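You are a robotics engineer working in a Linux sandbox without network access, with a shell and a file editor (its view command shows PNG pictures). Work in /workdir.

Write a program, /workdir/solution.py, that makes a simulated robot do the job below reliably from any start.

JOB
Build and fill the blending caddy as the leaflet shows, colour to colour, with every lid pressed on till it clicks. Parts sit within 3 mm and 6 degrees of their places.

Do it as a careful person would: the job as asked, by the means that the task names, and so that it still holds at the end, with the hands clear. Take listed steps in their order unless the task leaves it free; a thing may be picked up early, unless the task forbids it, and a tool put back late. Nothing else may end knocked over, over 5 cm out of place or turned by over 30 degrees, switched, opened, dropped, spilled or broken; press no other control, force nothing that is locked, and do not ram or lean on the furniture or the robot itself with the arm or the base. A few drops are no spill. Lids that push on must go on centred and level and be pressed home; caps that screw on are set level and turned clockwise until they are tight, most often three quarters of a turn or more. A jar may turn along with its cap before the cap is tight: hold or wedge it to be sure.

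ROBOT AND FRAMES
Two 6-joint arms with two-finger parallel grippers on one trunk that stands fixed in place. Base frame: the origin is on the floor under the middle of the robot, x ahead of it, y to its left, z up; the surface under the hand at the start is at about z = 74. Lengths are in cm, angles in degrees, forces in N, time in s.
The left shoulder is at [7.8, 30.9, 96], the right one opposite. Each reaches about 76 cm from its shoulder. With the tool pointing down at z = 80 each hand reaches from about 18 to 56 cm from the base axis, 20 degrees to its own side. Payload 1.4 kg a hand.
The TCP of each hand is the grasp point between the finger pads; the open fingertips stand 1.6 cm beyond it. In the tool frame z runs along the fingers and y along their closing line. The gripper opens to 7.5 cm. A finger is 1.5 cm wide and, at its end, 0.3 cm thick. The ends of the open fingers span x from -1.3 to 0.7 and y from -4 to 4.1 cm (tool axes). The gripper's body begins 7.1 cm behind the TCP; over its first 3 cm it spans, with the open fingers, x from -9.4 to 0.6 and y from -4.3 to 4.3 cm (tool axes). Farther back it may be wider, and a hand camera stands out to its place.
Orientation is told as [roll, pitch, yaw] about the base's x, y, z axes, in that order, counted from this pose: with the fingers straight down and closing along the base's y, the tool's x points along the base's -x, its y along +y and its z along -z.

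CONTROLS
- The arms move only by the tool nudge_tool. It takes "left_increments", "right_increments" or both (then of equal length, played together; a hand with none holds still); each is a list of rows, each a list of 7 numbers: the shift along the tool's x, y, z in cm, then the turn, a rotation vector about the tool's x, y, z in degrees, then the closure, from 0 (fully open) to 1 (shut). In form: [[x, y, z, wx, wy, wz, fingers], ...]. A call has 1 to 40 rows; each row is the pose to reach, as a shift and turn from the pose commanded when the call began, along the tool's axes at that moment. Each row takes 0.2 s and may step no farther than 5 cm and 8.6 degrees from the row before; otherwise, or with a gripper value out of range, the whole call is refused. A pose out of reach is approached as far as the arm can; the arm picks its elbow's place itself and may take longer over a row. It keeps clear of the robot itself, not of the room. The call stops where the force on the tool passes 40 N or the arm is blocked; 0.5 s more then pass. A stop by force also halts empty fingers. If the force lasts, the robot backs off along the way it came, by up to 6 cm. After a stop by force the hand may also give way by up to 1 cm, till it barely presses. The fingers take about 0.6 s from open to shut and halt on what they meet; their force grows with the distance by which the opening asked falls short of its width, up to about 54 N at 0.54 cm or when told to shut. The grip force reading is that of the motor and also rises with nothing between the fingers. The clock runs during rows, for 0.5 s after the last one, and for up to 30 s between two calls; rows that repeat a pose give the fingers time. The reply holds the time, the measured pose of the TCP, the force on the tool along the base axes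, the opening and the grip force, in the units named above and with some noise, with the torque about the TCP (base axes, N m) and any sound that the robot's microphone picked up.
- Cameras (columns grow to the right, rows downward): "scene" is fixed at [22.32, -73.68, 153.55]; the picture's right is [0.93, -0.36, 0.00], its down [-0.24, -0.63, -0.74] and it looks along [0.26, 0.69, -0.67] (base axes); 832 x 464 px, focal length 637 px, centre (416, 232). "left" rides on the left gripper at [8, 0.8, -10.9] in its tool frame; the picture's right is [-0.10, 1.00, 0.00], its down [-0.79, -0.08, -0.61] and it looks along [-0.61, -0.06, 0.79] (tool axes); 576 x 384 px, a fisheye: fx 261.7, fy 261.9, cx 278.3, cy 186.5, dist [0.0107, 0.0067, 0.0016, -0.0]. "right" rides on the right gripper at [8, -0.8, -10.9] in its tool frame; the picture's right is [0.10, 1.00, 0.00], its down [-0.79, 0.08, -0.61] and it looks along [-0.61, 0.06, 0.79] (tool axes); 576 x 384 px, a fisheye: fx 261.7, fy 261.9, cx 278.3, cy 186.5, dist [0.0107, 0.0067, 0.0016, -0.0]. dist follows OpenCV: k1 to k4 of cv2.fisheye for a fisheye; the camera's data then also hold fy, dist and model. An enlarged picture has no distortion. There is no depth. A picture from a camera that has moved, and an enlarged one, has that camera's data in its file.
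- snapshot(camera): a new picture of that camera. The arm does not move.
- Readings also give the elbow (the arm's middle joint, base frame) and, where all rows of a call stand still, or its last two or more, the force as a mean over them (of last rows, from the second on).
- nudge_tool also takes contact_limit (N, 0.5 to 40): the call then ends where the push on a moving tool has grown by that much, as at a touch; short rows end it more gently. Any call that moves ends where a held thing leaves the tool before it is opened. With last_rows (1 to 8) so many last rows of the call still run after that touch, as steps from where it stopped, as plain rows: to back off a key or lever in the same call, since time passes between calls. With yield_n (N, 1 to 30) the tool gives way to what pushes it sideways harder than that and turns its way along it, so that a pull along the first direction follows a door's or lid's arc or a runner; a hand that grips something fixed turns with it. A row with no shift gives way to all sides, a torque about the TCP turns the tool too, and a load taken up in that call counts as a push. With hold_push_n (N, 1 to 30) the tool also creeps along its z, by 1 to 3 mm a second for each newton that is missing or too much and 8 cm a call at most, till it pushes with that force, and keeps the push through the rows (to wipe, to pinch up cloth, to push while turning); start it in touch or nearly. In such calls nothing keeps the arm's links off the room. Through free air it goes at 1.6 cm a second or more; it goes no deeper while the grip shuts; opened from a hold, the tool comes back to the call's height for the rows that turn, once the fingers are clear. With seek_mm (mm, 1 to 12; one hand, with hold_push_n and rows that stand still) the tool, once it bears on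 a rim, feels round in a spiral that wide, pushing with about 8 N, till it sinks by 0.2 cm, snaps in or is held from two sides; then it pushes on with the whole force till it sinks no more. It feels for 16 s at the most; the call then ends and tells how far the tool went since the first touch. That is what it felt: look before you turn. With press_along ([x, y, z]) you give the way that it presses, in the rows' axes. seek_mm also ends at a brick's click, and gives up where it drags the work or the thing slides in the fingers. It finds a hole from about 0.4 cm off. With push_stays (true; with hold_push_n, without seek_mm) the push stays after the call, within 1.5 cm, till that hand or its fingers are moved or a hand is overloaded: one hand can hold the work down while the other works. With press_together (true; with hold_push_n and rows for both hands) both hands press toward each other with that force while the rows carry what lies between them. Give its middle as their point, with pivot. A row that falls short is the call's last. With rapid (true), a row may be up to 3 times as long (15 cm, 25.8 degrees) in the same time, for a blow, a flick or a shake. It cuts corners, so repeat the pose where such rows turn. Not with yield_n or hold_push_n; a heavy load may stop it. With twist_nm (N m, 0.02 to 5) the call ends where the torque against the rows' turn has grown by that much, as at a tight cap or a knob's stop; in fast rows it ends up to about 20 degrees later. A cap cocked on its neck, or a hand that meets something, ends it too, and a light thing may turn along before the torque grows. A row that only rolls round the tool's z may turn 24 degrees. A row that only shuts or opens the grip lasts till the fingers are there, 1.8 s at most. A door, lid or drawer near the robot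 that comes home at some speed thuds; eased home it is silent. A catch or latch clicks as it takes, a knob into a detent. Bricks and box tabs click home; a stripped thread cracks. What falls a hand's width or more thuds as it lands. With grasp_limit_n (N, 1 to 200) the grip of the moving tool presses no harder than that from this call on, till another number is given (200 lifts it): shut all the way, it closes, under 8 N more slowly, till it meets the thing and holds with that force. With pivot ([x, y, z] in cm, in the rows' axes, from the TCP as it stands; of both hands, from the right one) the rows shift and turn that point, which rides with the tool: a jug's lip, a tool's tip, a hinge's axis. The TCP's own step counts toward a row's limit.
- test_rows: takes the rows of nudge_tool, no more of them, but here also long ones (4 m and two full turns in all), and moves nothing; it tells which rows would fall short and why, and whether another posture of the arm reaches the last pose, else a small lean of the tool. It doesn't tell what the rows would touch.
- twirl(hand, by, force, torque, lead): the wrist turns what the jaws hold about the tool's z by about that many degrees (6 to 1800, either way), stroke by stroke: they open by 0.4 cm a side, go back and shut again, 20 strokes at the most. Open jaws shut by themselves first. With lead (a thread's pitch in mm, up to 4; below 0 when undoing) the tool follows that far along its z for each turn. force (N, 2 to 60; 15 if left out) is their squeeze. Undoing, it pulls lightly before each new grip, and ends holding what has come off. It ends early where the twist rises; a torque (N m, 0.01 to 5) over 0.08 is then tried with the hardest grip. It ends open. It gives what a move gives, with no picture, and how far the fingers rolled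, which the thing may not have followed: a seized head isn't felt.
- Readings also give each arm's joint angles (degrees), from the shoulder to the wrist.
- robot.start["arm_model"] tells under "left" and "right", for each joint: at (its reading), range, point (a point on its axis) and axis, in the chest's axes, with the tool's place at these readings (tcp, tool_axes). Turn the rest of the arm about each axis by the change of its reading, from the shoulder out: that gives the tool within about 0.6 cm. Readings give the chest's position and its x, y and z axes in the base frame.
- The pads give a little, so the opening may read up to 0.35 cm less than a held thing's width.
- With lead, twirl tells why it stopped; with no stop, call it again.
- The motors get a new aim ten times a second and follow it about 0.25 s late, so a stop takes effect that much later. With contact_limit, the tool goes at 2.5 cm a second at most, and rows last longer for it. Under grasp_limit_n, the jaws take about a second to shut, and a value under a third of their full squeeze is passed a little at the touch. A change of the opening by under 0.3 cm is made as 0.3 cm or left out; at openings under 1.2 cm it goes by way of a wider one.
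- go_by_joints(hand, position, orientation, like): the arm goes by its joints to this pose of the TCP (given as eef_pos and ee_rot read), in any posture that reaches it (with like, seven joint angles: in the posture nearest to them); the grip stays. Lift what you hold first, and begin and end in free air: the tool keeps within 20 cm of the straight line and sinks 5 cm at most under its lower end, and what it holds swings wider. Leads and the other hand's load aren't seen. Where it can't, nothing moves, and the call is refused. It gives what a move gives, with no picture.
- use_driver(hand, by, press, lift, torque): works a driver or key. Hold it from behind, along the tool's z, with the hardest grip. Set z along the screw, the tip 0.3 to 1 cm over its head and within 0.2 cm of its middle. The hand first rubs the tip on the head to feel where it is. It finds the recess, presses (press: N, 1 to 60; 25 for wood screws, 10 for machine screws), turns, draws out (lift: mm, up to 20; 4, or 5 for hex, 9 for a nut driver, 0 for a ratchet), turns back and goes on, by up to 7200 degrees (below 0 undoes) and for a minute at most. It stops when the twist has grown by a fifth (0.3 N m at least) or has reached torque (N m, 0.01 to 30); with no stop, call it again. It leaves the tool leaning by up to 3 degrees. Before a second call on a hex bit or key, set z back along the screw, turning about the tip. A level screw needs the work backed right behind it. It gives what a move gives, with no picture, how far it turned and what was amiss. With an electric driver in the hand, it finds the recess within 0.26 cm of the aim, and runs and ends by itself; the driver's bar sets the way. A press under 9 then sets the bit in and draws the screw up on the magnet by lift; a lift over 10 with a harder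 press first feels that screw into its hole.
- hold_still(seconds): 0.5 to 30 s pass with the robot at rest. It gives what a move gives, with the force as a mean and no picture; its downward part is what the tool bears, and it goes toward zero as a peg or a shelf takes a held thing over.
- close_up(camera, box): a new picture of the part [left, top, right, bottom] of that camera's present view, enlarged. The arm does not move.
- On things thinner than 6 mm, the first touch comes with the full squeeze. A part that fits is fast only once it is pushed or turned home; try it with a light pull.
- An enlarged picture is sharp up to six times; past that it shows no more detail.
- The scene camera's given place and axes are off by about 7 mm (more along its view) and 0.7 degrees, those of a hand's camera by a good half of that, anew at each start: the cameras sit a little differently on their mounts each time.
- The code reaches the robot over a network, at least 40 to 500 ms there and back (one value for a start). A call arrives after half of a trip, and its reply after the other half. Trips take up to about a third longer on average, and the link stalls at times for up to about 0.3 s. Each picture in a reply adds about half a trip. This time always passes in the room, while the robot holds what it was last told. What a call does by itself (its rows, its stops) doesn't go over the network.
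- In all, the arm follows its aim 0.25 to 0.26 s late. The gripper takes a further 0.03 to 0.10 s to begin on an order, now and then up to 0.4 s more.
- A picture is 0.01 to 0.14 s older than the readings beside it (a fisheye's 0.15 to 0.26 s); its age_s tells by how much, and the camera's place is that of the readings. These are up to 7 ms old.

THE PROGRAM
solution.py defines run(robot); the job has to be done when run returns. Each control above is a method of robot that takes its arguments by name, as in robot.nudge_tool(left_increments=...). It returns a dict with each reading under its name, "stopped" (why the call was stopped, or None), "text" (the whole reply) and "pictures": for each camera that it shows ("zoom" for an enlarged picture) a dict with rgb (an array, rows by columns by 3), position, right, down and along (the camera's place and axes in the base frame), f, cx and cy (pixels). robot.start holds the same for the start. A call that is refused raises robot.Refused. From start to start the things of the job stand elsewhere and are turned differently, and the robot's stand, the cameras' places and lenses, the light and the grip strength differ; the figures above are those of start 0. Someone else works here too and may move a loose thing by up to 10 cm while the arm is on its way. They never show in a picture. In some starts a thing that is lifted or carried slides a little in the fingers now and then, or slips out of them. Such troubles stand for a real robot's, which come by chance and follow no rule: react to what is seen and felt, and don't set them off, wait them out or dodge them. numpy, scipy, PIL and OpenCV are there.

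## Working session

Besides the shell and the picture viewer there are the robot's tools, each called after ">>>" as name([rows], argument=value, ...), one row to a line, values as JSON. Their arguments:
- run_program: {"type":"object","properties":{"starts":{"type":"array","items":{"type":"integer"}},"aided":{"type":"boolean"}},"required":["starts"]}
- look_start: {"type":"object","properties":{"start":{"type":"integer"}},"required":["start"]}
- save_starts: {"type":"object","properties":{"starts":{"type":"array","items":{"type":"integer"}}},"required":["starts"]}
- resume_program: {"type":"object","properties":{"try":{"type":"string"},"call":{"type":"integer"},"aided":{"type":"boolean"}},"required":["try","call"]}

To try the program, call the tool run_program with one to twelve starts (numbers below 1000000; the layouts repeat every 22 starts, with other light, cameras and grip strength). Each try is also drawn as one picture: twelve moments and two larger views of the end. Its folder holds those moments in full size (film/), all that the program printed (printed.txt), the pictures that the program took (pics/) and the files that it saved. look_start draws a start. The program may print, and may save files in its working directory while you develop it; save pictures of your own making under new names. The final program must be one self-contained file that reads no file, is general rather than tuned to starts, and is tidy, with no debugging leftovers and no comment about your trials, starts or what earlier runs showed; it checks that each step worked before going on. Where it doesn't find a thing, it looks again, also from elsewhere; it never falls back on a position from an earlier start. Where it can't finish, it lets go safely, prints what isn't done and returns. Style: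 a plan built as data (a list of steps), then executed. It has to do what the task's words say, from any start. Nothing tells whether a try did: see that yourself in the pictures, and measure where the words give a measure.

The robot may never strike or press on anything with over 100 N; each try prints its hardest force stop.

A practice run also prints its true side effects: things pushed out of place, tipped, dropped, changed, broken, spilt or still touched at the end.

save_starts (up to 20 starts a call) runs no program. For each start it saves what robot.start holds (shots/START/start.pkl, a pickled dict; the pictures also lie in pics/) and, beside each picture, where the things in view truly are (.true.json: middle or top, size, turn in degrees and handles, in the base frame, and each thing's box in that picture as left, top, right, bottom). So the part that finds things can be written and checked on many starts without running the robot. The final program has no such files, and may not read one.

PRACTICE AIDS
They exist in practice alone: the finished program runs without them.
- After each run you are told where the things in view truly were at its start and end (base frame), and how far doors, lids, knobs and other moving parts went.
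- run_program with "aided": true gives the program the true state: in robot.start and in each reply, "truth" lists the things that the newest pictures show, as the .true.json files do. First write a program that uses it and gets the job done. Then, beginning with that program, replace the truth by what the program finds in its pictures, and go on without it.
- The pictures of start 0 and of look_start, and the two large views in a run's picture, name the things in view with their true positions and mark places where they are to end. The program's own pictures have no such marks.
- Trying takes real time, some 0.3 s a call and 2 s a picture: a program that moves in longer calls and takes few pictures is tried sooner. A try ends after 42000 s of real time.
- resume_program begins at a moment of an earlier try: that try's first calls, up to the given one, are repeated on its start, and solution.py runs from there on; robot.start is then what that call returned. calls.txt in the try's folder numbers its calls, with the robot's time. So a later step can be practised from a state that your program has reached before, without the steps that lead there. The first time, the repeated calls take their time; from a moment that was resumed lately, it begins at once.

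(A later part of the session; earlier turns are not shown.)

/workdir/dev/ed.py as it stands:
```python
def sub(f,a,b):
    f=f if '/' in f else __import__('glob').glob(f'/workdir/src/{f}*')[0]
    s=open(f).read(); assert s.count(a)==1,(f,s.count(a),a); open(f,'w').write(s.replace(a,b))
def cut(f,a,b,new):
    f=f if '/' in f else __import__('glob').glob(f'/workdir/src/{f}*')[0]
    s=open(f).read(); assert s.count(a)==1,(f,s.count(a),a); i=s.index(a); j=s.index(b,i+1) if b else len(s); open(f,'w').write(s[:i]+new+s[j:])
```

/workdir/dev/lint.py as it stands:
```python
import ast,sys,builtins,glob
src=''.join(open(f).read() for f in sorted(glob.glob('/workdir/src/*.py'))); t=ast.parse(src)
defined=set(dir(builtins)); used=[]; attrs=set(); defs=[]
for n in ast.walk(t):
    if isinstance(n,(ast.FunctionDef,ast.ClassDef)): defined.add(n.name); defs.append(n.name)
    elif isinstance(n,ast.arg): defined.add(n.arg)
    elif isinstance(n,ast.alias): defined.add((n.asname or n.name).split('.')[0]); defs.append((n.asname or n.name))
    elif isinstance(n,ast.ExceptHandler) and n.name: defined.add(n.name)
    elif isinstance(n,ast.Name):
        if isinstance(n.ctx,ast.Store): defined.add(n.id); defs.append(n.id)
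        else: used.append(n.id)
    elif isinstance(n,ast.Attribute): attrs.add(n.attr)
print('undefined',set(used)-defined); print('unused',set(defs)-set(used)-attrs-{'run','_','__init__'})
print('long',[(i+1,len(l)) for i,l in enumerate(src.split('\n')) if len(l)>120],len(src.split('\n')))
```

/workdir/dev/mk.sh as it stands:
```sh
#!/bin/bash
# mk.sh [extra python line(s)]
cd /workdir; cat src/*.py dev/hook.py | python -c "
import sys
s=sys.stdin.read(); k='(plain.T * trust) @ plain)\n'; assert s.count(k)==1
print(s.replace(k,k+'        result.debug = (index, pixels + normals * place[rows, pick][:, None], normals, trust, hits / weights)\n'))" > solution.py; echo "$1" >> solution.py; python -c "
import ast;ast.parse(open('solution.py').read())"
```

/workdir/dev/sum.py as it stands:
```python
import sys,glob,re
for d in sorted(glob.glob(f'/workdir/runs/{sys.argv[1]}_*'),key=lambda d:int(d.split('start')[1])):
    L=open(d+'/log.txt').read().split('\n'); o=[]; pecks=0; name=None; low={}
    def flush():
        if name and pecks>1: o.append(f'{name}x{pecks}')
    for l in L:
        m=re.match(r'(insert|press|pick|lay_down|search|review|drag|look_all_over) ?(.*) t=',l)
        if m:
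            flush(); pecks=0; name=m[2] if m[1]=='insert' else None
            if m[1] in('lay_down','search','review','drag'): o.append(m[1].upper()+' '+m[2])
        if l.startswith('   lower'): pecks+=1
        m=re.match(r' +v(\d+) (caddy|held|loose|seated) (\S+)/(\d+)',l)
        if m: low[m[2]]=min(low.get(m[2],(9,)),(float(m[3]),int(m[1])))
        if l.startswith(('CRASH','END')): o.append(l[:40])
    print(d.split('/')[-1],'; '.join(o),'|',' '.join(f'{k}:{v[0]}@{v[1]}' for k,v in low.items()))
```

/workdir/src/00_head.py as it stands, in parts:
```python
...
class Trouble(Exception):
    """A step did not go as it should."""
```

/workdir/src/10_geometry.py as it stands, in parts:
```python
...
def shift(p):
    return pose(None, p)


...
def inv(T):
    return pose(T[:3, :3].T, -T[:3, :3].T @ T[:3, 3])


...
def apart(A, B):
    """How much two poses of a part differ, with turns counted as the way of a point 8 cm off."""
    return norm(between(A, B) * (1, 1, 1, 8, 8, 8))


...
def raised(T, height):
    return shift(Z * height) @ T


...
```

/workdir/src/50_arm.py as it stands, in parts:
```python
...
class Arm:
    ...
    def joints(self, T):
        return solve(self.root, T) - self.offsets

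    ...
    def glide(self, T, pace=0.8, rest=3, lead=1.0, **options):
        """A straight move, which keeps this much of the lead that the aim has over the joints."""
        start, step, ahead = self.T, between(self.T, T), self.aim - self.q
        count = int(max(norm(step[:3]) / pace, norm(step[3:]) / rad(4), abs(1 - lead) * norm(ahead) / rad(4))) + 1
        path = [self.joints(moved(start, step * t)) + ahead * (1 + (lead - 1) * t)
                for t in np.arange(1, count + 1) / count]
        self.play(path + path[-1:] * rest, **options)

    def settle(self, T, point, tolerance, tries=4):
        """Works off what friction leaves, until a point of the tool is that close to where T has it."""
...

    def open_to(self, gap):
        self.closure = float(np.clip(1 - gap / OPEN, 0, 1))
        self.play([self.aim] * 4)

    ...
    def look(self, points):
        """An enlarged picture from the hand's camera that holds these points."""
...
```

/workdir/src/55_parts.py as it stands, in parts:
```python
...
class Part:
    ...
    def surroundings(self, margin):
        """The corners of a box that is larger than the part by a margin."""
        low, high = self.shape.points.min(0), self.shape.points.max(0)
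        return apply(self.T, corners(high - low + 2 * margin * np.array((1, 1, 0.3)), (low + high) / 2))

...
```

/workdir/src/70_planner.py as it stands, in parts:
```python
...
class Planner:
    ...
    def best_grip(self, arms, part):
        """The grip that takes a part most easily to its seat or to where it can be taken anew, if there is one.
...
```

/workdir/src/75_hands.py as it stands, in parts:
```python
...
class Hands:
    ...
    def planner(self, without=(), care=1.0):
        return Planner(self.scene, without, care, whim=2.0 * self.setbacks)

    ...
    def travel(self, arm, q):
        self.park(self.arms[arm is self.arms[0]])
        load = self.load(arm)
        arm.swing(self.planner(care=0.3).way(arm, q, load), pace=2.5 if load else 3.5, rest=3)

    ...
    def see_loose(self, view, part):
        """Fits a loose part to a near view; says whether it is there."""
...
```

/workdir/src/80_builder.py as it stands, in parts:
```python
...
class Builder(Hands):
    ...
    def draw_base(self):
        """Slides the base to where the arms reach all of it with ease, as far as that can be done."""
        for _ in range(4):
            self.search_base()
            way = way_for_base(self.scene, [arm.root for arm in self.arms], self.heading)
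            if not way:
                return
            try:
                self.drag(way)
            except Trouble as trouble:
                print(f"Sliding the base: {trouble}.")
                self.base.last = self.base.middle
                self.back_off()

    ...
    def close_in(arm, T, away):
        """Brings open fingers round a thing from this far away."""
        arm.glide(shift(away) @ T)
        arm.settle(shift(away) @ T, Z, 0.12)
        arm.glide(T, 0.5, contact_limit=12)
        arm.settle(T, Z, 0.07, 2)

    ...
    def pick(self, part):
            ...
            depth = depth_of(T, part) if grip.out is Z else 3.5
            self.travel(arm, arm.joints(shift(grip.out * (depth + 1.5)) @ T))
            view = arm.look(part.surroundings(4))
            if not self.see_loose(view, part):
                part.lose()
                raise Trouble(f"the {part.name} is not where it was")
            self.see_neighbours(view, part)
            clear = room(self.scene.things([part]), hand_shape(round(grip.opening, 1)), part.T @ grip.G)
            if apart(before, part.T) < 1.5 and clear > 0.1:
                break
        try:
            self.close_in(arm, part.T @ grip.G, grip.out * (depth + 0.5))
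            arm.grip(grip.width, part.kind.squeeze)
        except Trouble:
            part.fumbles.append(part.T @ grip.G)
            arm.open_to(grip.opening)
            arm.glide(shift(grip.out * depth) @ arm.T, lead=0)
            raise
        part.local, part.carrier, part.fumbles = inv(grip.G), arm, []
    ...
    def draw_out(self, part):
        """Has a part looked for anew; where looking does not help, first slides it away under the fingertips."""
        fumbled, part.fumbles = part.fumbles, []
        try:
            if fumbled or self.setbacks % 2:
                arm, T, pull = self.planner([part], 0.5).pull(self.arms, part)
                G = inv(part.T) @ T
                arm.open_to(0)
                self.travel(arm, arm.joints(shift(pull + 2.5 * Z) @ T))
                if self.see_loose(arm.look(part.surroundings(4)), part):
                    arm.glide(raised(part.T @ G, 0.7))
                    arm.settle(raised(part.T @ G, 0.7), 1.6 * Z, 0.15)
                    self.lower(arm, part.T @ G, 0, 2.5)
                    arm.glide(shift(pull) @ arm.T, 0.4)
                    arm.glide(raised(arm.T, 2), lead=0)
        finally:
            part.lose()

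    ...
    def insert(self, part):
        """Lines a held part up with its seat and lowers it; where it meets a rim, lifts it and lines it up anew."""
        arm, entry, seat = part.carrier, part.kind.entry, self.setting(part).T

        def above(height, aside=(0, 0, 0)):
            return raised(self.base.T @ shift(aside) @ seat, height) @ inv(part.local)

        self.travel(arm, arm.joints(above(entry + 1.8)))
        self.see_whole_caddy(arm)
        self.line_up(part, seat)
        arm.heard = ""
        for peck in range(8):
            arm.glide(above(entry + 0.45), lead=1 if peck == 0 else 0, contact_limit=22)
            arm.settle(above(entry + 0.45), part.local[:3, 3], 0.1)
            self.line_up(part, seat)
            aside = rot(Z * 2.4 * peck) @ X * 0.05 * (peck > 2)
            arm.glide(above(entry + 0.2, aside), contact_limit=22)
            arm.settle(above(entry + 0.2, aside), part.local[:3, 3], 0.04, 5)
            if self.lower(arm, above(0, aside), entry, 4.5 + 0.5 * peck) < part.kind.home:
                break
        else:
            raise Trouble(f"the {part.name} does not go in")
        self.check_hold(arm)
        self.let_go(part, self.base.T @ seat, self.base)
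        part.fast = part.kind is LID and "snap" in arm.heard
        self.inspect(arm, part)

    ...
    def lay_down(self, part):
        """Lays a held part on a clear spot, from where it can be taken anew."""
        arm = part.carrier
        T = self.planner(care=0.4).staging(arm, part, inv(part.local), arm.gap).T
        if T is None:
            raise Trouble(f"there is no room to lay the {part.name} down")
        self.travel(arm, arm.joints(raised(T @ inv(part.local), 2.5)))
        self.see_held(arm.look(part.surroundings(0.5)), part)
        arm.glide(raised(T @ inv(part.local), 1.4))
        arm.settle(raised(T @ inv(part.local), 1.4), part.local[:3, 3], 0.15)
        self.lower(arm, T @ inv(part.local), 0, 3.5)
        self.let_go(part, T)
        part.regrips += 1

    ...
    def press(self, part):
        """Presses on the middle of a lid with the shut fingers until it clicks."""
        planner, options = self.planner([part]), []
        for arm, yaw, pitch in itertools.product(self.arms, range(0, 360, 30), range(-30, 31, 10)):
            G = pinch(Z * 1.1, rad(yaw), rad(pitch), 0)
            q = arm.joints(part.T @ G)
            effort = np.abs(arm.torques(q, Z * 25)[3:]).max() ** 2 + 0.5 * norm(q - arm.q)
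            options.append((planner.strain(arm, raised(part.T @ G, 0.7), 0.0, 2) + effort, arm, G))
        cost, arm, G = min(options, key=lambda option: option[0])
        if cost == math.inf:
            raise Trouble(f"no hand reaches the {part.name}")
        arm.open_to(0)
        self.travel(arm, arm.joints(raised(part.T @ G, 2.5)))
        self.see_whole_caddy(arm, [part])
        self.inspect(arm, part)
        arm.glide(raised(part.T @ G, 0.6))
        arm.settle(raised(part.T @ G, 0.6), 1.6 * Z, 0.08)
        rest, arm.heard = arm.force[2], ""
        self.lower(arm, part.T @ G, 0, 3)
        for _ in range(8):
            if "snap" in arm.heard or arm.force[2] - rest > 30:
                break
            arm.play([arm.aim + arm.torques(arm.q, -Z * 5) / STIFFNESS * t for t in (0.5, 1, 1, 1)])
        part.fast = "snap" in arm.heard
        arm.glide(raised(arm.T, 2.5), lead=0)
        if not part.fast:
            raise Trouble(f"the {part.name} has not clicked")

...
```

>>> resume_program(try="030_start74", call=197, aided=true)

```text
start 74: the program ran to its end; ended at 677 s after 145 calls; force stops 0; side effects: none; picture: runs/035_start74/film.png
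truly, at the start (base frame, cm): caddy base middle [39.8, -1.9, 75.0], turned -164.0 degrees; pink ink cube middle [34.7, 43.4, 75.7], turned -24.0 degrees; pink mini blender middle [45.8, -36.7, 80.0], turned -105.0 degrees; orange ink cube middle [26.9, 38.7, 75.9], turned -66.0 degrees; orange mini blender middle [49.4, -23.3, 80.0], turned -105.0 degrees; yellow ink cube middle [39.8, 40.5, 75.9], turned 89.0 degrees; yellow mini blender middle [44.6, -41.1, 80.0], turned -105.0 degrees; teal ink cube middle [29.9, 21.1, 75.9], turned -96.0 degrees; teal mini blender middle [48.2, -27.8, 80.0], turned -105.0 degrees; purple ink cube middle [28.6, 29.5, 75.9], turned 149.0 degrees; purple mini blender middle [47.0, -32.2, 80.0], turned -105.0 degrees; wooden upright middle [39.9, -24.1, 79.3], turned -105.0 degrees; wooden upright middle [36.7, -35.7, 79.3], turned -105.0 degrees; tool rail middle [30.3, -27.7, 76.2], turned -105.0 degrees; pink lid middle [47.1, 22.0, 75.4], turned -128.0 degrees; orange lid middle [39.4, 18.1, 75.4], turned 4.0 degrees
truly, at the end (base frame, cm): caddy base middle [35.9, -3.5, 75.0], turned -161.0 degrees; pink ink cube middle [42.9, 2.0, 76.4], turned -161.0 degrees; pink mini blender middle [45.8, -36.7, 80.0], turned -105.0 degrees; orange ink cube middle [38.9, 0.5, 76.4], turned 109.0 degrees; orange mini blender middle [49.4, -23.3, 80.0], turned -105.0 degrees; yellow ink cube middle [34.9, -0.8, 76.4], turned 19.0 degrees; yellow mini blender middle [44.6, -41.1, 80.0], turned -105.0 degrees; teal ink cube middle [31.0, -2.1, 76.4], turned -161.0 degrees; teal mini blender middle [48.2, -27.8, 80.0], turned -105.0 degrees; purple ink cube middle [27.0, -3.5, 76.4], turned -71.0 degrees; purple mini blender middle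 [47.0, -32.2, 80.0], turned -105.0 degrees; wooden upright middle [39.9, -24.1, 79.3], turned -105.0 degrees; wooden upright middle [36.7, -35.7, 79.3], turned -105.0 degrees; tool rail middle [30.3, -27.7, 76.2], turned -105.0 degrees; pink lid middle [47.1, 22.0, 75.4], turned -128.0 degrees; orange lid middle [39.4, 18.1, 75.4], turned 4.0 degrees
Done: the caddy is built and filled.
```

```bash
cd /workdir; cut -c1-190 runs/035_start74/log.txt
```

```text
TRUTH [('purple ink cube', [25.2, 27.5, 75.6], 121.0, 157)]
search purple cube t=383 real=49 cpu=28
    v13 recognise purple cube 1.00/100 at [25.49 26.86 75.75] tilt 161 cpu 3.9 TRUE [25.2, 27.5, 75.6] tilt 157
    v14 recognise purple cube 0.90/120 at [25.42 26.65 76.4 ] tilt 139 cpu 4.1 TRUE [25.2, 27.5, 75.6] tilt 157
    v15 recognise purple cube 0.79/110 at [25.52 27.1  76.2 ] tilt 156 cpu 6.4 TRUE [25.2, 27.5, 75.6] tilt 157
pick purple cube t=440 real=90 cpu=44
   grip REGRIP set inf cpu 0.8 left pitch -170 width 3.3 open 4.7 cost 1.9 at [25.63 26.25 76.93] tilt 139
    v16 recognise purple cube 0.97/97 at [25.44 26.75 76.04] tilt 158 cpu 4.7 TRUE [25.2, 27.5, 75.6] tilt 157
    v16 loose 0.97/97 [-4.6 5.0 -2.4|-36.4 -38.9 -13.5]
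   grip REGRIP set inf cpu 1.1 left pitch 126 width 3.3 open 4.2 cost 3.5 at [25.17 26.76 76.68] tilt 157
    v17 loose 1.00/75 [-1.1 0.0 -0.5|-0.8 -0.9 0.8]
    v18 held 0.98/61 [-0.3 -0.1 -0.2|-0.2 -0.2 -0.5]
lay_down purple cube t=488 real=122 cpu=52
    v19 held 0.96/78 [0.4 -1.1 0.0|-0.3 0.5 -0.3]
   lower -0.12 of 0.00 [-1.4 -1.3 -1.2|-0.3 0.4 -0.1] F [1.8 1.6 7.4]
pick purple cube t=515 real=144 cpu=52
   grip REGRIP set inf cpu 8.3 left pitch -90 width 3.3 open 4.7 cost 0.8 at [34.35 10.61 75.57] tilt 90
    v20 recognise purple cube 0.88/155 at [34.14  9.77 75.17] tilt 86 cpu 4.6 TRUE [33.6, 10.5, 75.6] tilt 90
    v20 loose 0.89/157 [1.2 -2.2 -4.5|-2.5 3.4 1.0]
    v21 held 0.91/139 [0.9 -0.3 -4.6|1.1 -2.7 0.3]
lay_down purple cube t=550 real=173 cpu=66
    v22 held 0.93/147 [0.9 -0.4 0.2|0.3 0.1 0.1]
   lower 0.07 of 0.00 [-0.0 0.1 0.7|0.3 0.2 0.0] F [ 1.  -1.1  5.1]
pick purple cube t=573 real=192 cpu=66
   grip REGRIP set inf cpu 7.0 left pitch -35 width 3.3 open 4.7 cost 5.9 at [30.35  5.39 75.57] tilt 90
    v23 loose 0.92/196 [0.5 -0.0 -0.7|-0.8 -0.0 0.4]
    v24 held 0.95/169 [3.1 -0.5 -1.3|-0.4 0.5 -0.3]
lay_down purple cube t=597 real=213 cpu=73
    v25 held 1.00/176 [-0.8 0.9 0.1|-0.1 -0.1 0.0]
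   lower 0.09 of 0.00 [-1.0 0.0 0.9|0.2 0.7 0.1] F [-0.6  1.2  5.1]
pick purple cube t=624 real=235 cpu=74
   grip set 0.5 cpu 2.8 left pitch -0 width 3.3 open 4.7 cost 0.5 at [26.    6.   73.92] tilt 0
    v26 loose 0.95/235 [-0.8 -1.8 1.1|-0.8 -0.1 -0.4]
    v27 held 1.00/166 [0.6 -0.6 -0.6|0.2 -0.1 -0.1]
insert purple cube t=643 real=249 cpu=78
    v28 caddy 0.88/367 [-0.8 -2.1 1.3|-0.1 0.4 -0.3]
    v29 held 0.99/165 [0.7 0.1 -0.1|-0.0 1.9 0.1]
    v29 caddy 0.98/156 [-0.2 0.4 0.4|0.0 0.1 0.0]
   line [-0.8 -2.1 22.2|-2.1 0.1 0.8]  TRUE [-0.5  -1.87 21.5 ] yaw 1 tilt 1
    v30 held 1.00/164 [-0.6 -0.3 0.1|-0.0 0.1 0.0]
    v30 caddy 0.99/150 [-0.8 -1.3 0.2|-0.0 -0.0 0.1]
   line [-1.2 0.1 10.3|-0.1 0.2 -0.2]  TRUE [-0.79  0.35  9.5 ] yaw 0 tilt 1
   lower -0.07 of 0.60 [-0.1 0.2 -0.7|-0.2 -0.1 -0.0] F [ 0.3 -0.   5.4]
    v31 caddy 0.97/150 [1.4 1.1 -0.2|-0.2 0.0 0.1]
   v31 seated 0.97/165 [-0.4 -0.7 0.0|0.5 -0.1 0.0]  TRUE [ 0.15  0.02 -0.5 ] yaw 0 tilt 0
Done: the caddy is built and filled.
END t=677 real=277 cpu=79
```

```bash
cd /workdir/dev; python - <<'E'
from ed import *
sub('80','''        for _ in range(4):
            grip, before = self.planner([part]).best_grip(self.arms, part), part.T
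''','''        for change in (1.5, 1.5, 2, 2.5):
            grip, before = self.planner([part]).best_grip(self.arms, part), part.T
''')
sub('80','''            if apart(before, part.T) < 1.5 and clear > 0.1:
                break
''','''            if apart(before, part.T) < change and clear > 0.1:
                break
        else:
            raise Trouble(f"the {part.name} seems to lie differently at each look")
''')
sub('80','''                G = inv(part.T) @ T
                arm.open_to(0)
                self.travel(arm, arm.joints(shift(pull + 2.5 * Z) @ T))
                if self.see_loose(arm.look(part.surroundings(4)), part):
                    arm.glide(raised(part.T @ G, 0.7))
                    arm.settle(raised(part.T @ G, 0.7), 1.6 * Z, 0.15)
''','''                G = inv(part.T) @ T
                arm.open_to(0)
                self.travel(arm, arm.joints(shift(pull + 2.5 * Z) @ T))
                if self.see_loose(arm.look(part.surroundings(4)), part) and apart(T, part.T @ G) < 2.5:
                    arm.approach(raised(part.T @ G, 0.7), 1.6 * Z, 0.15)
''')
sub('80','''        arm.glide(shift(away) @ T)
        arm.settle(shift(away) @ T, Z, 0.12)
''','''        arm.approach(shift(away) @ T, Z, 0.12)
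''')
sub('80','''            arm.glide(above(entry + 0.45), lead=1 if peck == 0 else 0, contact_limit=22)
            arm.settle(above(entry + 0.45), part.local[:3, 3], 0.1)
''','''            arm.approach(above(entry + 0.45), part.local[:3, 3], 0.1, lead=1 if peck == 0 else 0)
''')
sub('80','''            arm.glide(above(entry + 0.2, aside), contact_limit=22)
            arm.settle(above(entry + 0.2, aside), part.local[:3, 3], 0.04, 5)
''','''            arm.approach(above(entry + 0.2, aside), part.local[:3, 3], 0.04, tries=5)
''')
sub('80','''        arm.glide(raised(T @ inv(part.local), 1.4))
        arm.settle(raised(T @ inv(part.local), 1.4), part.local[:3, 3], 0.15)
''','''        arm.approach(raised(T @ inv(part.local), 1.4), part.local[:3, 3], 0.15)
''')
sub('80','''        arm.glide(raised(part.T @ G, 0.6))
        arm.settle(raised(part.T @ G, 0.6), 1.6 * Z, 0.08)
''','''        arm.approach(raised(part.T @ G, 0.6), 1.6 * Z, 0.08)
''')
sub('50','''    def open_to(self, gap):
''','''    def approach(self, T, point, tolerance, tries=4, lead=1.0):
        """A short and exact move among the things, which ends at any touch."""
        if apart(self.T, T) > 7:
            raise Trouble("the hand is too far from where it is to go")
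        self.glide(T, lead=lead, contact_limit=22)
        self.settle(T, point, tolerance, tries)

    def open_to(self, gap):
''')
E
python lint.py; cd ..; dev/mk.sh "D.quiet=False"
```

```text
undefined set()
unused set()
long [] 2099
```

```bash
cd /workdir; sed -i 's/if apart(self.T, T) > 7:/if apart(self.T, T) > 8:/' src/50_arm.py; dev/mk.sh "D.quiet=False"; md5sum solution.py
```

```text
a7d77dacaafe5fc396408fc5dd259210  solution.py
```

>>> run_program(starts=[77,69,45,82], aided=true)

```text
start 77: the program ran to its end; ended at 1822 s after 861 calls; force stops 0; side effects: none; picture: runs/036_start77/film.png
truly, at the start (base frame, cm): caddy base middle [49.7, 11.6, 75.0], turned -82.0 degrees; pink ink cube middle [43.0, 37.3, 75.9], turned -86.0 degrees; pink mini blender middle [52.2, -25.3, 80.0], turned -96.0 degrees; orange ink cube middle [31.3, 44.7, 75.9], turned 79.0 degrees; orange mini blender middle [53.5, -11.6, 80.0], turned -96.0 degrees; yellow ink cube middle [54.1, 39.2, 75.9], turned -117.0 degrees; yellow mini blender middle [51.7, -29.9, 80.0], turned -96.0 degrees; teal ink cube middle [35.7, 30.3, 75.9], turned -46.0 degrees; teal mini blender middle [53.1, -16.2, 80.0], turned -96.0 degrees; purple ink cube middle [36.5, 43.4, 75.9], turned 166.0 degrees; purple mini blender middle [52.6, -20.8, 80.0], turned -96.0 degrees; wooden upright middle [44.2, -13.9, 79.3], turned -96.0 degrees; wooden upright middle [43.1, -25.9, 79.3], turned -96.0 degrees; tool rail middle [35.4, -19.1, 76.2], turned -96.0 degrees; pink lid middle [33.8, 36.5, 75.4], turned 126.0 degrees; orange lid middle [30.3, 51.8, 75.2], turned -128.0 degrees
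truly, at the end (base frame, cm): caddy base middle [30.2, 8.0, 75.0], turned -85.0 degrees; pink ink cube middle [26.6, 16.1, 76.4], turned -85.0 degrees; pink mini blender middle [32.9, 16.7, 81.8], turned -24.0 degrees; orange ink cube middle [27.0, 12.0, 76.4], turned 5.0 degrees; orange mini blender middle [33.3, 12.7, 81.8], turned -75.0 degrees; yellow ink cube middle [27.4, 7.7, 76.4], turned 95.0 degrees; yellow mini blender middle [33.6, 8.5, 81.8], turned -15.0 degrees; teal ink cube middle [27.7, 3.6, 76.4], turned -175.0 degrees; teal mini blender middle [34.0, 4.2, 81.8], turned -61.0 degrees; purple ink cube middle [28.1, -0.6, 76.4], turned 95.0 degrees; purple mini blender middle [34.3, 0.1, 81.8], turned -69.0 degrees; wooden upright middle [32.6, 19.5, 79.1], turned -85.0 degrees; wooden upright middle [34.6, -2.8, 79.1], turned -85.0 degrees; tool rail middle [33.6, 8.4, 82.8], turned -85.0 degrees; pink lid middle [26.6, 16.1, 77.4], turned 95.0 degrees; orange lid middle [27.0, 12.0, 77.4], turned 95.0 degrees
Done: the caddy is built and filled.

start 69: the program ran to its end; ended at 1494 s after 780 calls; force stops 0; side effects: none; picture: runs/036_start69/film.png
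truly, at the start (base frame, cm): caddy base middle [50.3, 6.2, 75.0], turned 158.0 degrees; pink ink cube middle [43.2, 32.1, 75.9], turned -63.0 degrees; pink mini blender middle [55.0, -29.9, 80.0], turned -103.0 degrees; orange ink cube middle [41.0, 40.7, 75.9], turned -110.0 degrees; orange mini blender middle [58.1, -16.5, 80.0], turned -103.0 degrees; yellow ink cube middle [51.4, 47.1, 75.9], turned -3.0 degrees; yellow mini blender middle [53.9, -34.4, 80.0], turned -103.0 degrees; teal ink cube middle [50.6, 29.3, 75.9], turned 155.0 degrees; teal mini blender middle [57.0, -21.0, 80.0], turned -103.0 degrees; purple ink cube middle [54.8, 39.1, 75.9], turned -21.0 degrees; purple mini blender middle [56.0, -25.4, 80.0], turned -103.0 degrees; wooden upright middle [48.6, -17.6, 79.3], turned -103.0 degrees; wooden upright middle [45.9, -29.3, 79.3], turned -103.0 degrees; tool rail middle [39.1, -21.6, 76.2], turned -103.0 degrees; pink lid middle [35.8, 31.7, 75.4], turned 151.0 degrees; orange lid middle [50.3, 23.5, 75.4], turned 79.0 degrees
truly, at the end (base frame, cm): caddy base middle [40.4, 5.5, 75.0], turned 145.0 degrees; pink ink cube middle [49.0, 3.0, 76.4], turned -125.0 degrees; pink mini blender middle [45.6, -2.0, 81.8], turned -75.0 degrees; orange ink cube middle [45.6, 5.5, 76.4], turned -125.0 degrees; orange mini blender middle [42.0, 0.5, 81.8], turned -111.0 degrees; yellow ink cube middle [42.1, 7.9, 76.4], turned -35.0 degrees; yellow mini blender middle [38.6, 2.8, 81.8], turned -73.0 degrees; teal mini blender middle [35.2, 5.3, 81.8], turned -52.0 degrees; purple ink cube middle [35.2, 12.6, 76.4], turned -36.0 degrees; purple mini blender middle [31.8, 7.7, 81.8], turned -60.0 degrees; wooden upright middle [29.4, 9.2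, 79.1], turned -35.0 degrees; wooden upright middle [47.7, -3.7, 79.1], turned -35.0 degrees; tool rail middle [38.6, 2.8, 82.8], turned 145.0 degrees; pink lid middle [49.0, 3.0, 77.4], turned 55.0 degrees; orange lid middle [45.6, 5.5, 77.4], turned 55.0 degrees; yellow lid middle [42.1, 7.9, 77.4], turned -35.0 degrees
Sliding the base: the fingers stopped at 0.8 cm instead of 5.0.
Done: the caddy is built and filled.

start 45: the program ran to its end; ended at 1592 s after 857 calls; force stops 0; side effects: none; picture: runs/036_start45/film.png
truly, at the start (base frame, cm): caddy base middle [50.0, 13.2, 75.0], turned -160.0 degrees; pink ink cube middle [46.7, 37.0, 75.9], turned 12.0 degrees; pink mini blender middle [57.5, -19.5, 80.0], turned -99.0 degrees; orange ink cube middle [50.0, 43.6, 75.9], turned -133.0 degrees; orange mini blender middle [59.7, -5.9, 80.0], turned -99.0 degrees; yellow ink cube middle [60.9, 42.1, 75.9], turned -110.0 degrees; yellow mini blender middle [56.7, -24.1, 80.0], turned -99.0 degrees; teal ink cube middle [41.8, 30.7, 75.9], turned -14.0 degrees; teal mini blender middle [59.0, -10.4, 80.0], turned -99.0 degrees; purple ink cube middle [39.7, 39.6, 75.9], turned -75.0 degrees; purple mini blender middle [58.2, -15.0, 80.0], turned -99.0 degrees; wooden upright middle [50.3, -7.6, 79.3], turned -99.0 degrees; wooden upright middle [48.4, -19.4, 79.3], turned -99.0 degrees; tool rail middle [41.2, -12.1, 76.2], turned -99.0 degrees; pink lid middle [56.7, 31.0, 75.4], turned -97.0 degrees; orange lid middle [58.7, 47.8, 75.4], turned 96.0 degrees
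truly, at the end (base frame, cm): caddy base middle [38.4, 9.8, 75.0], turned -177.0 degrees; pink ink cube middle [46.7, 13.0, 76.4], turned 93.0 degrees; pink mini blender middle [47.1, 7.0, 81.8], turned -68.0 degrees; orange ink cube middle [42.5, 12.8, 76.4], turned -178.0 degrees; orange mini blender middle [42.9, 6.9, 81.8], turned -82.0 degrees; yellow ink cube middle [38.2, 12.6, 76.4], turned -87.0 degrees; yellow mini blender middle [38.7, 6.7, 81.8], turned -51.0 degrees; teal ink cube middle [34.1, 12.4, 76.4], turned 3.0 degrees; teal mini blender middle [34.5, 6.4, 81.8], turned -82.0 degrees; purple ink cube middle [29.9, 12.3, 76.4], turned -87.0 degrees; purple mini blender middle [30.3, 6.3, 81.8], turned -49.0 degrees; wooden upright middle [27.4, 6.0, 79.1], turned 3.0 degrees; wooden upright middle [49.7, 7.0, 79.1], turned -177.0 degrees; tool rail middle [38.6, 6.6, 82.8], turned -177.0 degrees; pink lid middle [46.7, 13.0, 77.4], turned -87.0 degrees; orange lid middle [42.5, 12.8, 77.4], turned 92.0 degrees
Sliding the base: stopped in row 3 (left hand): the held thing left the tool; the commanded pose is now the measured one.
Sliding the base: stopped in row 3 (left hand): the held thing left the tool; the commanded pose is now the measured one.
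Trying to set the pink ink cube in its pocket: the pink cube is not where it was.
Done: the caddy is built and filled.

start 82: the program ran to its end; ended at 2610 s after 1442 calls; force stops 0; side effects: none; picture: runs/036_start82/film.png
truly, at the start (base frame, cm): caddy base middle [50.9, 5.5, 75.0], turned 38.0 degrees; pink ink cube middle [59.3, 32.4, 75.9], turned -48.0 degrees; pink mini blender middle [56.9, -31.5, 80.0], turned -106.0 degrees; orange ink cube middle [36.2, 40.1, 75.7], turned 133.0 degrees; orange mini blender middle [60.6, -18.2, 80.0], turned -106.0 degrees; yellow ink cube middle [57.5, 38.8, 75.9], turned -82.0 degrees; yellow mini blender middle [55.7, -35.9, 80.0], turned -106.0 degrees; teal ink cube middle [50.1, 32.2, 75.9], turned -4.0 degrees; teal mini blender middle [59.4, -22.6, 80.0], turned -106.0 degrees; purple ink cube middle [42.2, 36.6, 75.9], turned -174.0 degrees; purple mini blender middle [58.1, -27.1, 80.0], turned -106.0 degrees; wooden upright middle [51.1, -18.9, 79.3], turned -106.0 degrees; wooden upright middle [47.9, -30.4, 79.3], turned -106.0 degrees; tool rail middle [41.5, -22.4, 76.2], turned -106.0 degrees; pink lid middle [58.7, 26.8, 75.4], turned -89.0 degrees; orange lid middle [50.7, 26.1, 75.4], turned -81.0 degrees
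truly, at the end (base frame, cm): caddy base middle [37.8, 1.3, 75.0], turned 57.0 degrees; pink ink cube middle [35.6, -7.3, 76.4], turned -123.0 degrees; pink mini blender middle [30.4, -3.8, 81.8], turned -51.0 degrees; orange ink cube middle [38.0, -3.8, 76.4], turned 146.0 degrees; orange mini blender middle [32.7, -0.2, 81.8], turned -56.0 degrees; yellow ink cube middle [40.2, -0.3, 76.4], turned -123.0 degrees; yellow mini blender middle [35.0, 3.3, 81.8], turned -72.0 degrees; teal ink cube middle [42.5, 3.3, 76.4], turned -33.0 degrees; teal mini blender middle [37.4, 6.9, 81.8], turned -64.0 degrees; purple ink cube middle [44.9, 6.8, 76.4], turned 147.0 degrees; purple mini blender middle [39.7, 10.3, 81.8], turned -49.0 degrees; wooden upright middle [28.9, -6.2, 79.1], turned -123.0 degrees; wooden upright middle [41.1, 12.5, 79.1], turned -123.0 degrees; tool rail middle [35.0, 3.2, 82.8], turned -123.0 degrees; pink lid middle [35.6, -7.3, 77.4], turned -123.0 degrees; orange lid middle [38.0, -3.8, 77.4], turned -124.0 degrees
Trying to set the pink ink cube in its pocket: the pink cube cannot be set in as it is held.
Trying to press the pink lid on: the base is not where it was.
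Trying to press the pink lid on: the base is not where it was.
Trying to press the orange lid on: the orange lid does not go in.
Trying to press the orange lid on: the orange lid does not go in.
Trying to press the yellow lid on: the base is not where it was.
Trying to press the yellow lid on: the base is not where it was.
Trying to press the yellow lid on: the base is not where it was.
Trying to press the yellow lid on: the base is not where it was.
Trying to press the yellow lid on: the base is not where it was.
Trying to press the yellow lid on: the base is not where it was.
Trying to press the yellow lid on: the base is not where it was.
Trying to press the yellow lid on: the base is not where it was.
Trying to press the yellow lid on: the yellow lid is not seen in its place.
Trying to press the yellow lid on: the base is not where it was.
Trying to press the teal lid on: the base is not where it was.
Done: the caddy is built and filled.
```

```bash
cd /workdir; md5sum solution.py; python dev/sum.py 036 | cut -c1-700; awk '/^pick pink cube/{exit} {print}' runs/036_start69/log.txt | cut -c1-170; echo ==45; awk '/^insert pink cube/{exit} {print}' runs/036_start45/log.txt | cut -c1-170
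```

```text
a7d77dacaafe5fc396408fc5dd259210  solution.py
036_start45 DRAG ; DRAG ; SEARCH pink cube; yellow blenderx2; END t=1592 real=1588 cpu=197 | caddy:0.65@126 loose:0.0@19 held:0.8@79 seated:0.72@139
036_start69 DRAG ; DRAG ; second uprightx2; REVIEW first upright; END t=1494 real=1479 cpu=206 | caddy:0.66@139 loose:0.79@130 held:0.86@94 seated:0.7@117
036_start77 DRAG ; orange cubex3; first uprightx2; railx6; END t=1822 real=1816 cpu=215 | caddy:0.63@101 loose:0.75@131 held:0.84@117 seated:0.75@118
036_start82 DRAG ; LAY_DOWN pink cube; pink cubex2; orange cubex2; LAY_DOWN pink lid; pink lidx3; orange lidx8; orange lidx8; LAY_DOWN orange lid; LAY_DOWN yellow lid; LAY_DOWN yellow lid; LAY_DOWN yellow lid; LAY_DOWN yellow lid; yellow lidx3; SEARCH yellow lid; LAY_DOWN yellow lid; first uprightx2; END t=2610 real=2611 cpu=258 | caddy:0.32@106 loose:0.75@220 held:0.85@205 seated:0.23@147
drag  t=42 real=84 cpu=30
    v13 caddy 0.96/449 [1.0 -2.6 -4.4|0.4 1.3 0.1]
Sliding the base: the fingers stopped at 0.8 cm instead of 5.0.
drag  t=102 real=121 cpu=33
    v15 caddy 0.92/377 [-6.6 7.6 1.2|1.1 -0.2 0.2]
    v16 caddy 0.92/372 [3.5 -1.2 3.5|1.2 -0.1 1.1]
==45
drag  t=43 real=83 cpu=29
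    v15 caddy 0.98/441 [0.8 0.7 2.9|-0.4 0.5 0.1]
   !play stopped in row 3 (left hand): the held thing left the tool; the commanded pose is now the measured one
Sliding the base: stopped in row 3 (left hand): the held thing left the tool; the commanded pose is now the measured one.
drag  t=113 real=131 cpu=32
    v17 caddy 0.98/442 [0.7 0.4 2.9|-0.4 0.6 -0.0]
   !play stopped in row 3 (left hand): the held thing left the tool; the commanded pose is now the measured one
Sliding the base: stopped in row 3 (left hand): the held thing left the tool; the commanded pose is now the measured one.
pick pink cube t=160 real=172 cpu=36
   grip set 0.6 cpu 2.6 left pitch 3 width 3.3 open 4.7 cost 0.7 at [45.6  36.88 74.73] tilt 3
    v19 recognise pink cube 0.00/0 at [0.  0.  0.7] tilt 0 cpu 0.6 TRUE [51.1, 32.4, 75.9] tilt 0
    v19 loose 0.00/11 [0.0 0.0 0.0|0.0 0.0 0.0]
Trying to set the pink ink cube in its pocket: the pink cube is not where it was.
search pink cube t=175 real=183 cpu=39
    v20 recognise pink cube 0.85/212 at [50.05 32.35 75.81] tilt 7 cpu 6.6 TRUE [51.1, 32.4, 75.9] tilt 0
pick pink cube t=179 real=194 cpu=47
   grip set 1.3 cpu 2.5 left pitch -2 width 3.3 open 4.7 cost 1.3 at [49.98 32.32 75.11] tilt 7
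    v21 recognise pink cube 0.85/182 at [50.01 32.25 75.83] tilt 1 cpu 7.1 TRUE [51.1, 32.4, 75.9] tilt 0
    v21 loose 0.84/181 [0.2 -0.6 0.3|3.2 -4.8 -0.6]
    v22 held 0.99/182 [0.8 -0.5 -0.3|-0.2 0.5 -0.2]
```

```bash
cd /workdir; awk '/^pick yellow lid/{n++} n<1{print}' runs/036_start82/log.txt | grep -v "^   grip\| loose \| held " | cut -c1-150 | awk '/^pick orange cube/{s=1} /^pick pink lid/{s=0} !s'
```

```text
drag  t=40 real=81 cpu=31
    v13 caddy 0.96/411 [3.7 -2.6 0.5|-0.2 -0.0 -0.1]
    v14 caddy 0.95/406 [0.9 -1.3 1.4|-0.2 0.1 -1.2]
pick pink cube t=112 real=134 cpu=33
insert pink cube t=132 real=149 cpu=34
    v17 caddy 0.92/393 [-0.7 -1.3 -0.3|-0.1 0.1 -0.1]
    v18 caddy 0.97/244 [-0.2 0.2 -0.0|-0.1 0.3 -0.2]
Trying to set the pink ink cube in its pocket: the pink cube cannot be set in as it is held.
lay_down pink cube t=145 real=161 cpu=35
   lower 0.34 of 0.00 [1.8 -3.0 3.4|-1.0 -0.6 -0.2] F [ 1.2 -1.3  6. ]
pick pink cube t=164 real=178 cpu=35
insert pink cube t=191 real=197 cpu=39
    v22 caddy 0.99/273 [-1.1 6.5 0.1|0.7 -0.1 0.5]
    v23 caddy 0.99/166 [-0.2 -0.6 0.6|-0.2 0.2 0.0]
   line [-5.9 -4.1 26.1|-0.6 1.8 -1.2]  TRUE [-6.27 -4.58 26.5 ] yaw -1 tilt 1
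    v24 caddy 0.99/159 [-0.0 0.4 -0.1|0.0 0.1 0.1]
   line [-0.1 -0.7 10.4|-0.1 0.2 0.3]  TRUE [-0.4  -0.77 10.5 ] yaw 1 tilt 1
   lower 0.51 of 0.60 [-1.0 -0.1 5.1|-0.0 0.2 -0.0] F [ 0.8  0.6 12.1]
    v25 caddy 0.99/184 [1.8 -1.0 0.6|0.3 -0.0 -0.1]
   line [-0.9 2.1 9.0|0.1 1.7 -0.0]  TRUE [-0.65  1.45  8.5 ] yaw 0 tilt 1
   lower -0.06 of 0.60 [-0.7 0.3 -0.6|-0.1 0.2 0.1] F [-2.1 -1.   7.1]
    v26 caddy 0.92/230 [-0.5 0.6 0.5|-0.2 -0.0 0.0]
   v26 seated 0.93/170 [0.5 0.6 -0.8|-1.2 0.3 0.2]  TRUE [ 0.44 -0.23 -0.5 ] yaw 0 tilt 0
pick pink lid t=473 real=441 cpu=53
insert pink lid t=491 real=454 cpu=54
    v54 caddy 0.67/249 [-1.8 -3.0 -0.3|-0.3 0.5 -0.1]
    v55 caddy 0.45/107 [0.0 0.0 0.0|0.0 0.0 0.0]
Trying to press the pink lid on: the base is not where it was.
insert pink lid t=517 real=484 cpu=57
    v57 caddy 0.69/253 [0.1 -5.6 1.1|-0.3 0.2 -0.2]
    v58 caddy 0.41/100 [0.0 0.0 0.0|0.0 0.0 0.0]
Trying to press the pink lid on: the base is not where it was.
lay_down pink lid t=548 real=516 cpu=60
   lower 0.16 of 0.00 [0.6 0.9 1.6|0.1 0.1 -0.2] F [-0.6  2.3  6.4]
pick pink lid t=582 real=544 cpu=61
insert pink lid t=609 real=563 cpu=65
    v63 caddy 0.63/157 [-1.3 -0.9 2.5|0.1 0.4 0.2]
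    v64 caddy 0.76/145 [1.6 1.9 0.7|-0.2 0.0 -0.2]
   line [0.6 0.3 21.7|-0.4 -0.9 -0.5]  TRUE [ 2.95  1.41 22.5 ] yaw -1 tilt 1
    v65 caddy 0.79/110 [0.9 -0.1 -0.1|-0.1 -0.1 -0.2]
   line [1.3 -0.4 11.4|-0.1 -0.5 0.3]  TRUE [ 4.04 -0.27 12.5 ] yaw 0 tilt 0
   lower 0.47 of 0.68 [-1.4 -0.6 4.7|-0.2 0.2 0.0] F [-0.1 -0.1  4.5]
    v66 caddy 0.75/106 [-0.8 -0.4 -0.1|0.0 -0.1 0.2]
   line [1.1 0.0 10.8|0.0 0.1 -0.3]  TRUE [ 3.5   0.57 10.5 ] yaw 0 tilt 0
   lower 0.43 of 0.68 [-1.2 -1.2 4.3|-0.2 0.3 -0.0] F [1.1 1.  8.2]
    v67 caddy 0.78/107 [-0.3 -0.8 -0.3|-0.1 0.0 0.0]
   line [1.5 -0.2 11.7|-0.1 -0.3 0.1]  TRUE [ 2.66  0.02 11.5 ] yaw 0 tilt 0
   lower -0.09 of 0.68 [-0.1 -0.9 -0.9|-0.1 0.1 -0.1] F [-0.7 -0.7  7.8]
    v68 caddy 0.72/140 [-0.6 -1.3 0.4|0.1 0.1 -0.1]
   v68 seated 0.96/183 [-0.1 0.4 0.8|0.4 -0.0 -0.2]  TRUE [-0.11  0.61  1.5 ] yaw 0 tilt 0
press pink lid t=679 real=636 cpu=67
    v69 caddy 0.88/149 [0.3 0.8 -0.4|0.5 -0.1 -0.1]
    v70 caddy 0.91/87 [0.3 -0.4 0.4|-0.0 0.1 -0.1]
   v70 seated 0.84/137 [-0.0 0.4 0.9|0.2 0.2 -0.3]  TRUE [-0.11  0.61  1.5 ] yaw 0 tilt 0
   lower -0.30 of 0.00 [-0.3 0.2 -3.0|0.0 0.1 -0.1] F [1.8 1.4 9.1]
   heard ['heard: snap'] F [ 1.5  0.9 16. ]
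pick orange lid t=704 real=655 cpu=68
insert orange lid t=726 real=672 cpu=71
    v73 caddy 0.76/285 [0.1 -3.8 -2.0|-0.4 -0.4 0.3]
    v74 caddy 0.83/231 [0.3 -0.2 0.6|0.1 0.1 -0.1]
   line [0.6 1.2 27.8|-0.3 0.2 -0.1]  TRUE [ 0.07  1.77 28.5 ] yaw 0 tilt 1
    v75 caddy 0.86/154 [0.2 -0.2 -0.0|0.2 -0.1 -0.5]
   line [0.9 -0.1 11.1|0.1 0.0 0.4]  TRUE [ 0.61  0.93 11.5 ] yaw 0 tilt 1
   lower 0.70 of 0.68 [0.2 0.1 7.0|0.1 -0.2 -0.2] F [ 0.3 -1.2 10.9]
    v76 caddy 0.84/150 [0.6 -0.0 0.7|-0.1 -0.0 -0.1]
   line [0.3 0.5 11.4|0.2 -0.4 0.0]  TRUE [-0.77  1.22 11.5 ] yaw -1 tilt 1
   lower 0.41 of 0.68 [-0.4 -1.3 4.1|0.0 0.2 -0.1] F [-2.8  2.2  4.8]
    v77 caddy 0.83/163 [1.1 0.9 0.0|-0.1 -0.0 -0.0]
   line [-1.7 -0.0 11.3|-0.0 0.1 0.1]  TRUE [-2.45  0.13 11.5 ] yaw -1 tilt 0
   lower 0.80 of 0.68 [1.1 -1.0 8.0|-0.2 -0.4 -0.3] F [ 1.5 -2.5  7.3]
    v78 caddy 0.84/162 [-0.9 -0.3 -0.4|0.0 0.1 -0.1]
   line [0.5 -0.7 11.6|-0.0 -0.2 -0.2]  TRUE [-0.23  0.38 11.5 ] yaw -1 tilt 1
   lower 0.74 of 0.68 [0.3 0.6 7.4|0.0 0.0 0.2] F [ 0.3 -1.2 11.2]
    v79 caddy 0.82/149 [0.9 0.1 -0.2|-0.0 -0.0 -0.0]
   line [-0.2 -0.2 10.7|-0.0 -0.1 0.1]  TRUE [-1.07 -0.16 10.5 ] yaw -1 tilt 1
   lower 0.80 of 0.68 [-1.4 -0.6 8.0|0.1 0.0 -0.2] F [ 0.9 -1.4  8.9]
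    v80 caddy 0.77/107 [0.4 -0.2 0.3|0.0 -0.1 -0.1]
   line [-0.1 0.5 9.4|-0.0 0.1 0.1]  TRUE [-0.77  1.22  9.5 ] yaw -1 tilt 1
   lower 0.75 of 0.68 [0.1 0.9 7.5|0.0 0.1 0.1] F [ 0.  -1.7 10.1]
    v81 caddy 0.79/112 [0.1 -0.1 0.1|-0.1 -0.0 -0.0]
   line [0.7 0.2 10.0|0.1 0.0 0.1]  TRUE [-0.23  0.38 10.5 ] yaw -1 tilt 1
   lower 0.77 of 0.68 [-0.6 0.5 7.7|0.1 -0.1 0.0] F [ 0.7 -1.4  9.1]
    v82 caddy 0.73/132 [-0.1 0.2 -0.4|-0.1 0.0 0.0]
   line [0.4 -0.0 10.5|-0.2 -0.2 0.1]  TRUE [-0.23  0.38 10.5 ] yaw -1 tilt 1
   lower 0.69 of 0.68 [-0.5 0.5 6.9|0.0 0.0 0.0] F [ 0.2 -1.3 13.6]
Trying to press the orange lid on: the orange lid does not go in.
insert orange lid t=850 real=807 cpu=74
    v83 caddy 0.74/270 [-1.7 0.8 -0.6|-0.0 0.1 1.2]
    v84 caddy 0.78/207 [0.7 -0.6 0.5|0.0 0.1 0.0]
   line [0.4 1.3 26.3|0.2 -0.2 -1.2]  TRUE [ 0.07  1.77 26.5 ] yaw -1 tilt 1
    v85 caddy 0.85/166 [1.4 0.3 -0.7|0.1 -0.1 -1.3]
   line [0.1 0.0 12.7|-0.2 -0.0 0.6]  TRUE [-0.23  0.38 12.5 ] yaw -1 tilt 1
   lower 0.77 of 0.68 [-0.3 0.6 7.7|-0.0 0.0 -0.1] F [-1.2 -0.6 16.8]
    v86 caddy 0.79/113 [0.4 -0.8 0.5|0.1 -0.2 -0.3]
   line [0.1 -0.1 9.7|0.0 0.1 0.2]  TRUE [-1.07 -0.16  9.5 ] yaw -1 tilt 1
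   lower 0.81 of 0.68 [-0.0 1.0 8.1|0.2 0.3 0.2] F [-2.6  1.6  6.6]
    v87 caddy 0.74/131 [0.0 -0.5 0.1|0.1 -0.1 -0.3]
   line [0.1 -0.1 10.7|0.1 0.1 0.4]  TRUE [-0.52 -1.   10.5 ] yaw -1 tilt 1
   lower 0.90 of 0.68 [0.2 -0.4 9.0|-0.1 -0.1 -0.1] F [ 1.1 -1.8  7.1]
    v88 caddy 0.81/155 [0.0 0.0 0.1|-0.1 -0.0 -0.1]
   line [0.2 -1.0 10.8|-0.0 -0.0 0.1]  TRUE [-0.52 -1.   10.5 ] yaw -2 tilt 1
   lower 0.77 of 0.68 [-0.5 0.5 7.7|0.1 0.1 -0.0] F [-1.4  1.2  8.3]
    v89 caddy 0.77/110 [-0.0 -0.3 -0.0|-0.1 0.0 -0.0]
   line [0.4 0.4 10.3|0.1 -0.1 0.1]  TRUE [-0.23  0.38 10.5 ] yaw -2 tilt 1
   lower 0.83 of 0.68 [0.4 0.9 8.3|-0.1 -0.1 0.1] F [ 1.4 -2.   8.6]
    v90 caddy 0.79/161 [0.3 0.4 -0.2|-0.0 0.1 0.0]
   line [-0.1 -0.9 12.6|-0.1 -0.1 0.1]  TRUE [-0.52 -1.   12.5 ] yaw -2 tilt 1
   lower 0.80 of 0.68 [1.6 -0.9 8.0|-0.3 -0.4 -0.1] F [-2.   1.2 11.1]
    v91 caddy 0.75/104 [0.2 -0.3 0.1|-0.0 -0.0 0.1]
   line [0.6 1.1 10.8|0.1 -0.2 -0.1]  TRUE [-0.23  0.38 10.5 ] yaw -2 tilt 1
   lower 0.75 of 0.68 [0.3 -0.1 7.5|-0.1 -0.1 -0.0] F [ 0.7 -1.4  9.2]
    v92 caddy 0.82/155 [0.1 -0.2 0.3|-0.1 -0.0 -0.1]
   line [0.5 -0.5 11.3|0.1 0.0 0.1]  TRUE [-0.52 -1.   11.5 ] yaw -2 tilt 1
   lower 0.69 of 0.68 [0.7 -0.7 6.9|-0.2 -0.3 0.0] F [ 1.5 -2.5 15. ]
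Trying to press the orange lid on: the orange lid does not go in.
lay_down orange lid t=970 real=963 cpu=76
   lower -0.09 of 0.00 [-0.2 0.2 -0.9|0.1 0.2 -0.0] F [-1.5  2.  11.6]
pick orange lid t=994 real=986 cpu=76
insert orange lid t=1020 real=1009 cpu=82
    v96 caddy 0.80/298 [-2.7 3.6 -0.2|0.2 0.2 1.6]
    v97 caddy 0.72/191 [-0.3 -0.5 1.0|-0.2 0.0 0.1]
   line [-1.0 -2.7 25.8|-0.3 -0.6 -2.2]  TRUE [-1.36 -1.54 27.5 ] yaw -2 tilt 1
    v98 caddy 0.56/114 [-1.7 0.2 0.4|-0.0 0.0 -0.1]
   line [-0.2 -1.8 10.3|0.1 0.7 0.2]  TRUE [-1.9 -0.7 10.5] yaw 0 tilt 0
   lower -0.09 of 0.68 [0.9 0.3 -0.9|0.1 -0.5 0.1] F [2.1 1.7 9.6]
    v99 caddy 0.64/184 [1.5 1.1 -0.4|0.1 -0.1 0.2]
   v99 seated 1.00/190 [1.1 -1.1 1.0|0.4 0.2 -0.7]  TRUE [-0.52 -1.    1.5 ] yaw -1 tilt 0
press orange lid t=1054 real=1051 cpu=84
    v100 caddy 0.88/206 [0.0 -0.0 -1.1|0.3 -0.2 -0.2]
    v101 caddy 0.87/161 [-0.0 -0.0 -0.2|-0.0 -0.3 0.1]
   v101 seated 0.97/171 [1.2 -1.1 1.5|0.2 0.7 -0.6]  TRUE [-0.52 -1.    1.5 ] yaw -1 tilt 0
   lower -0.12 of 0.00 [-0.5 -1.0 -1.2|0.1 0.2 -0.2] F [-2.2 -2.   4.4]
   heard ['heard: snap'] F [ 0.4  0.3 19.5]
```

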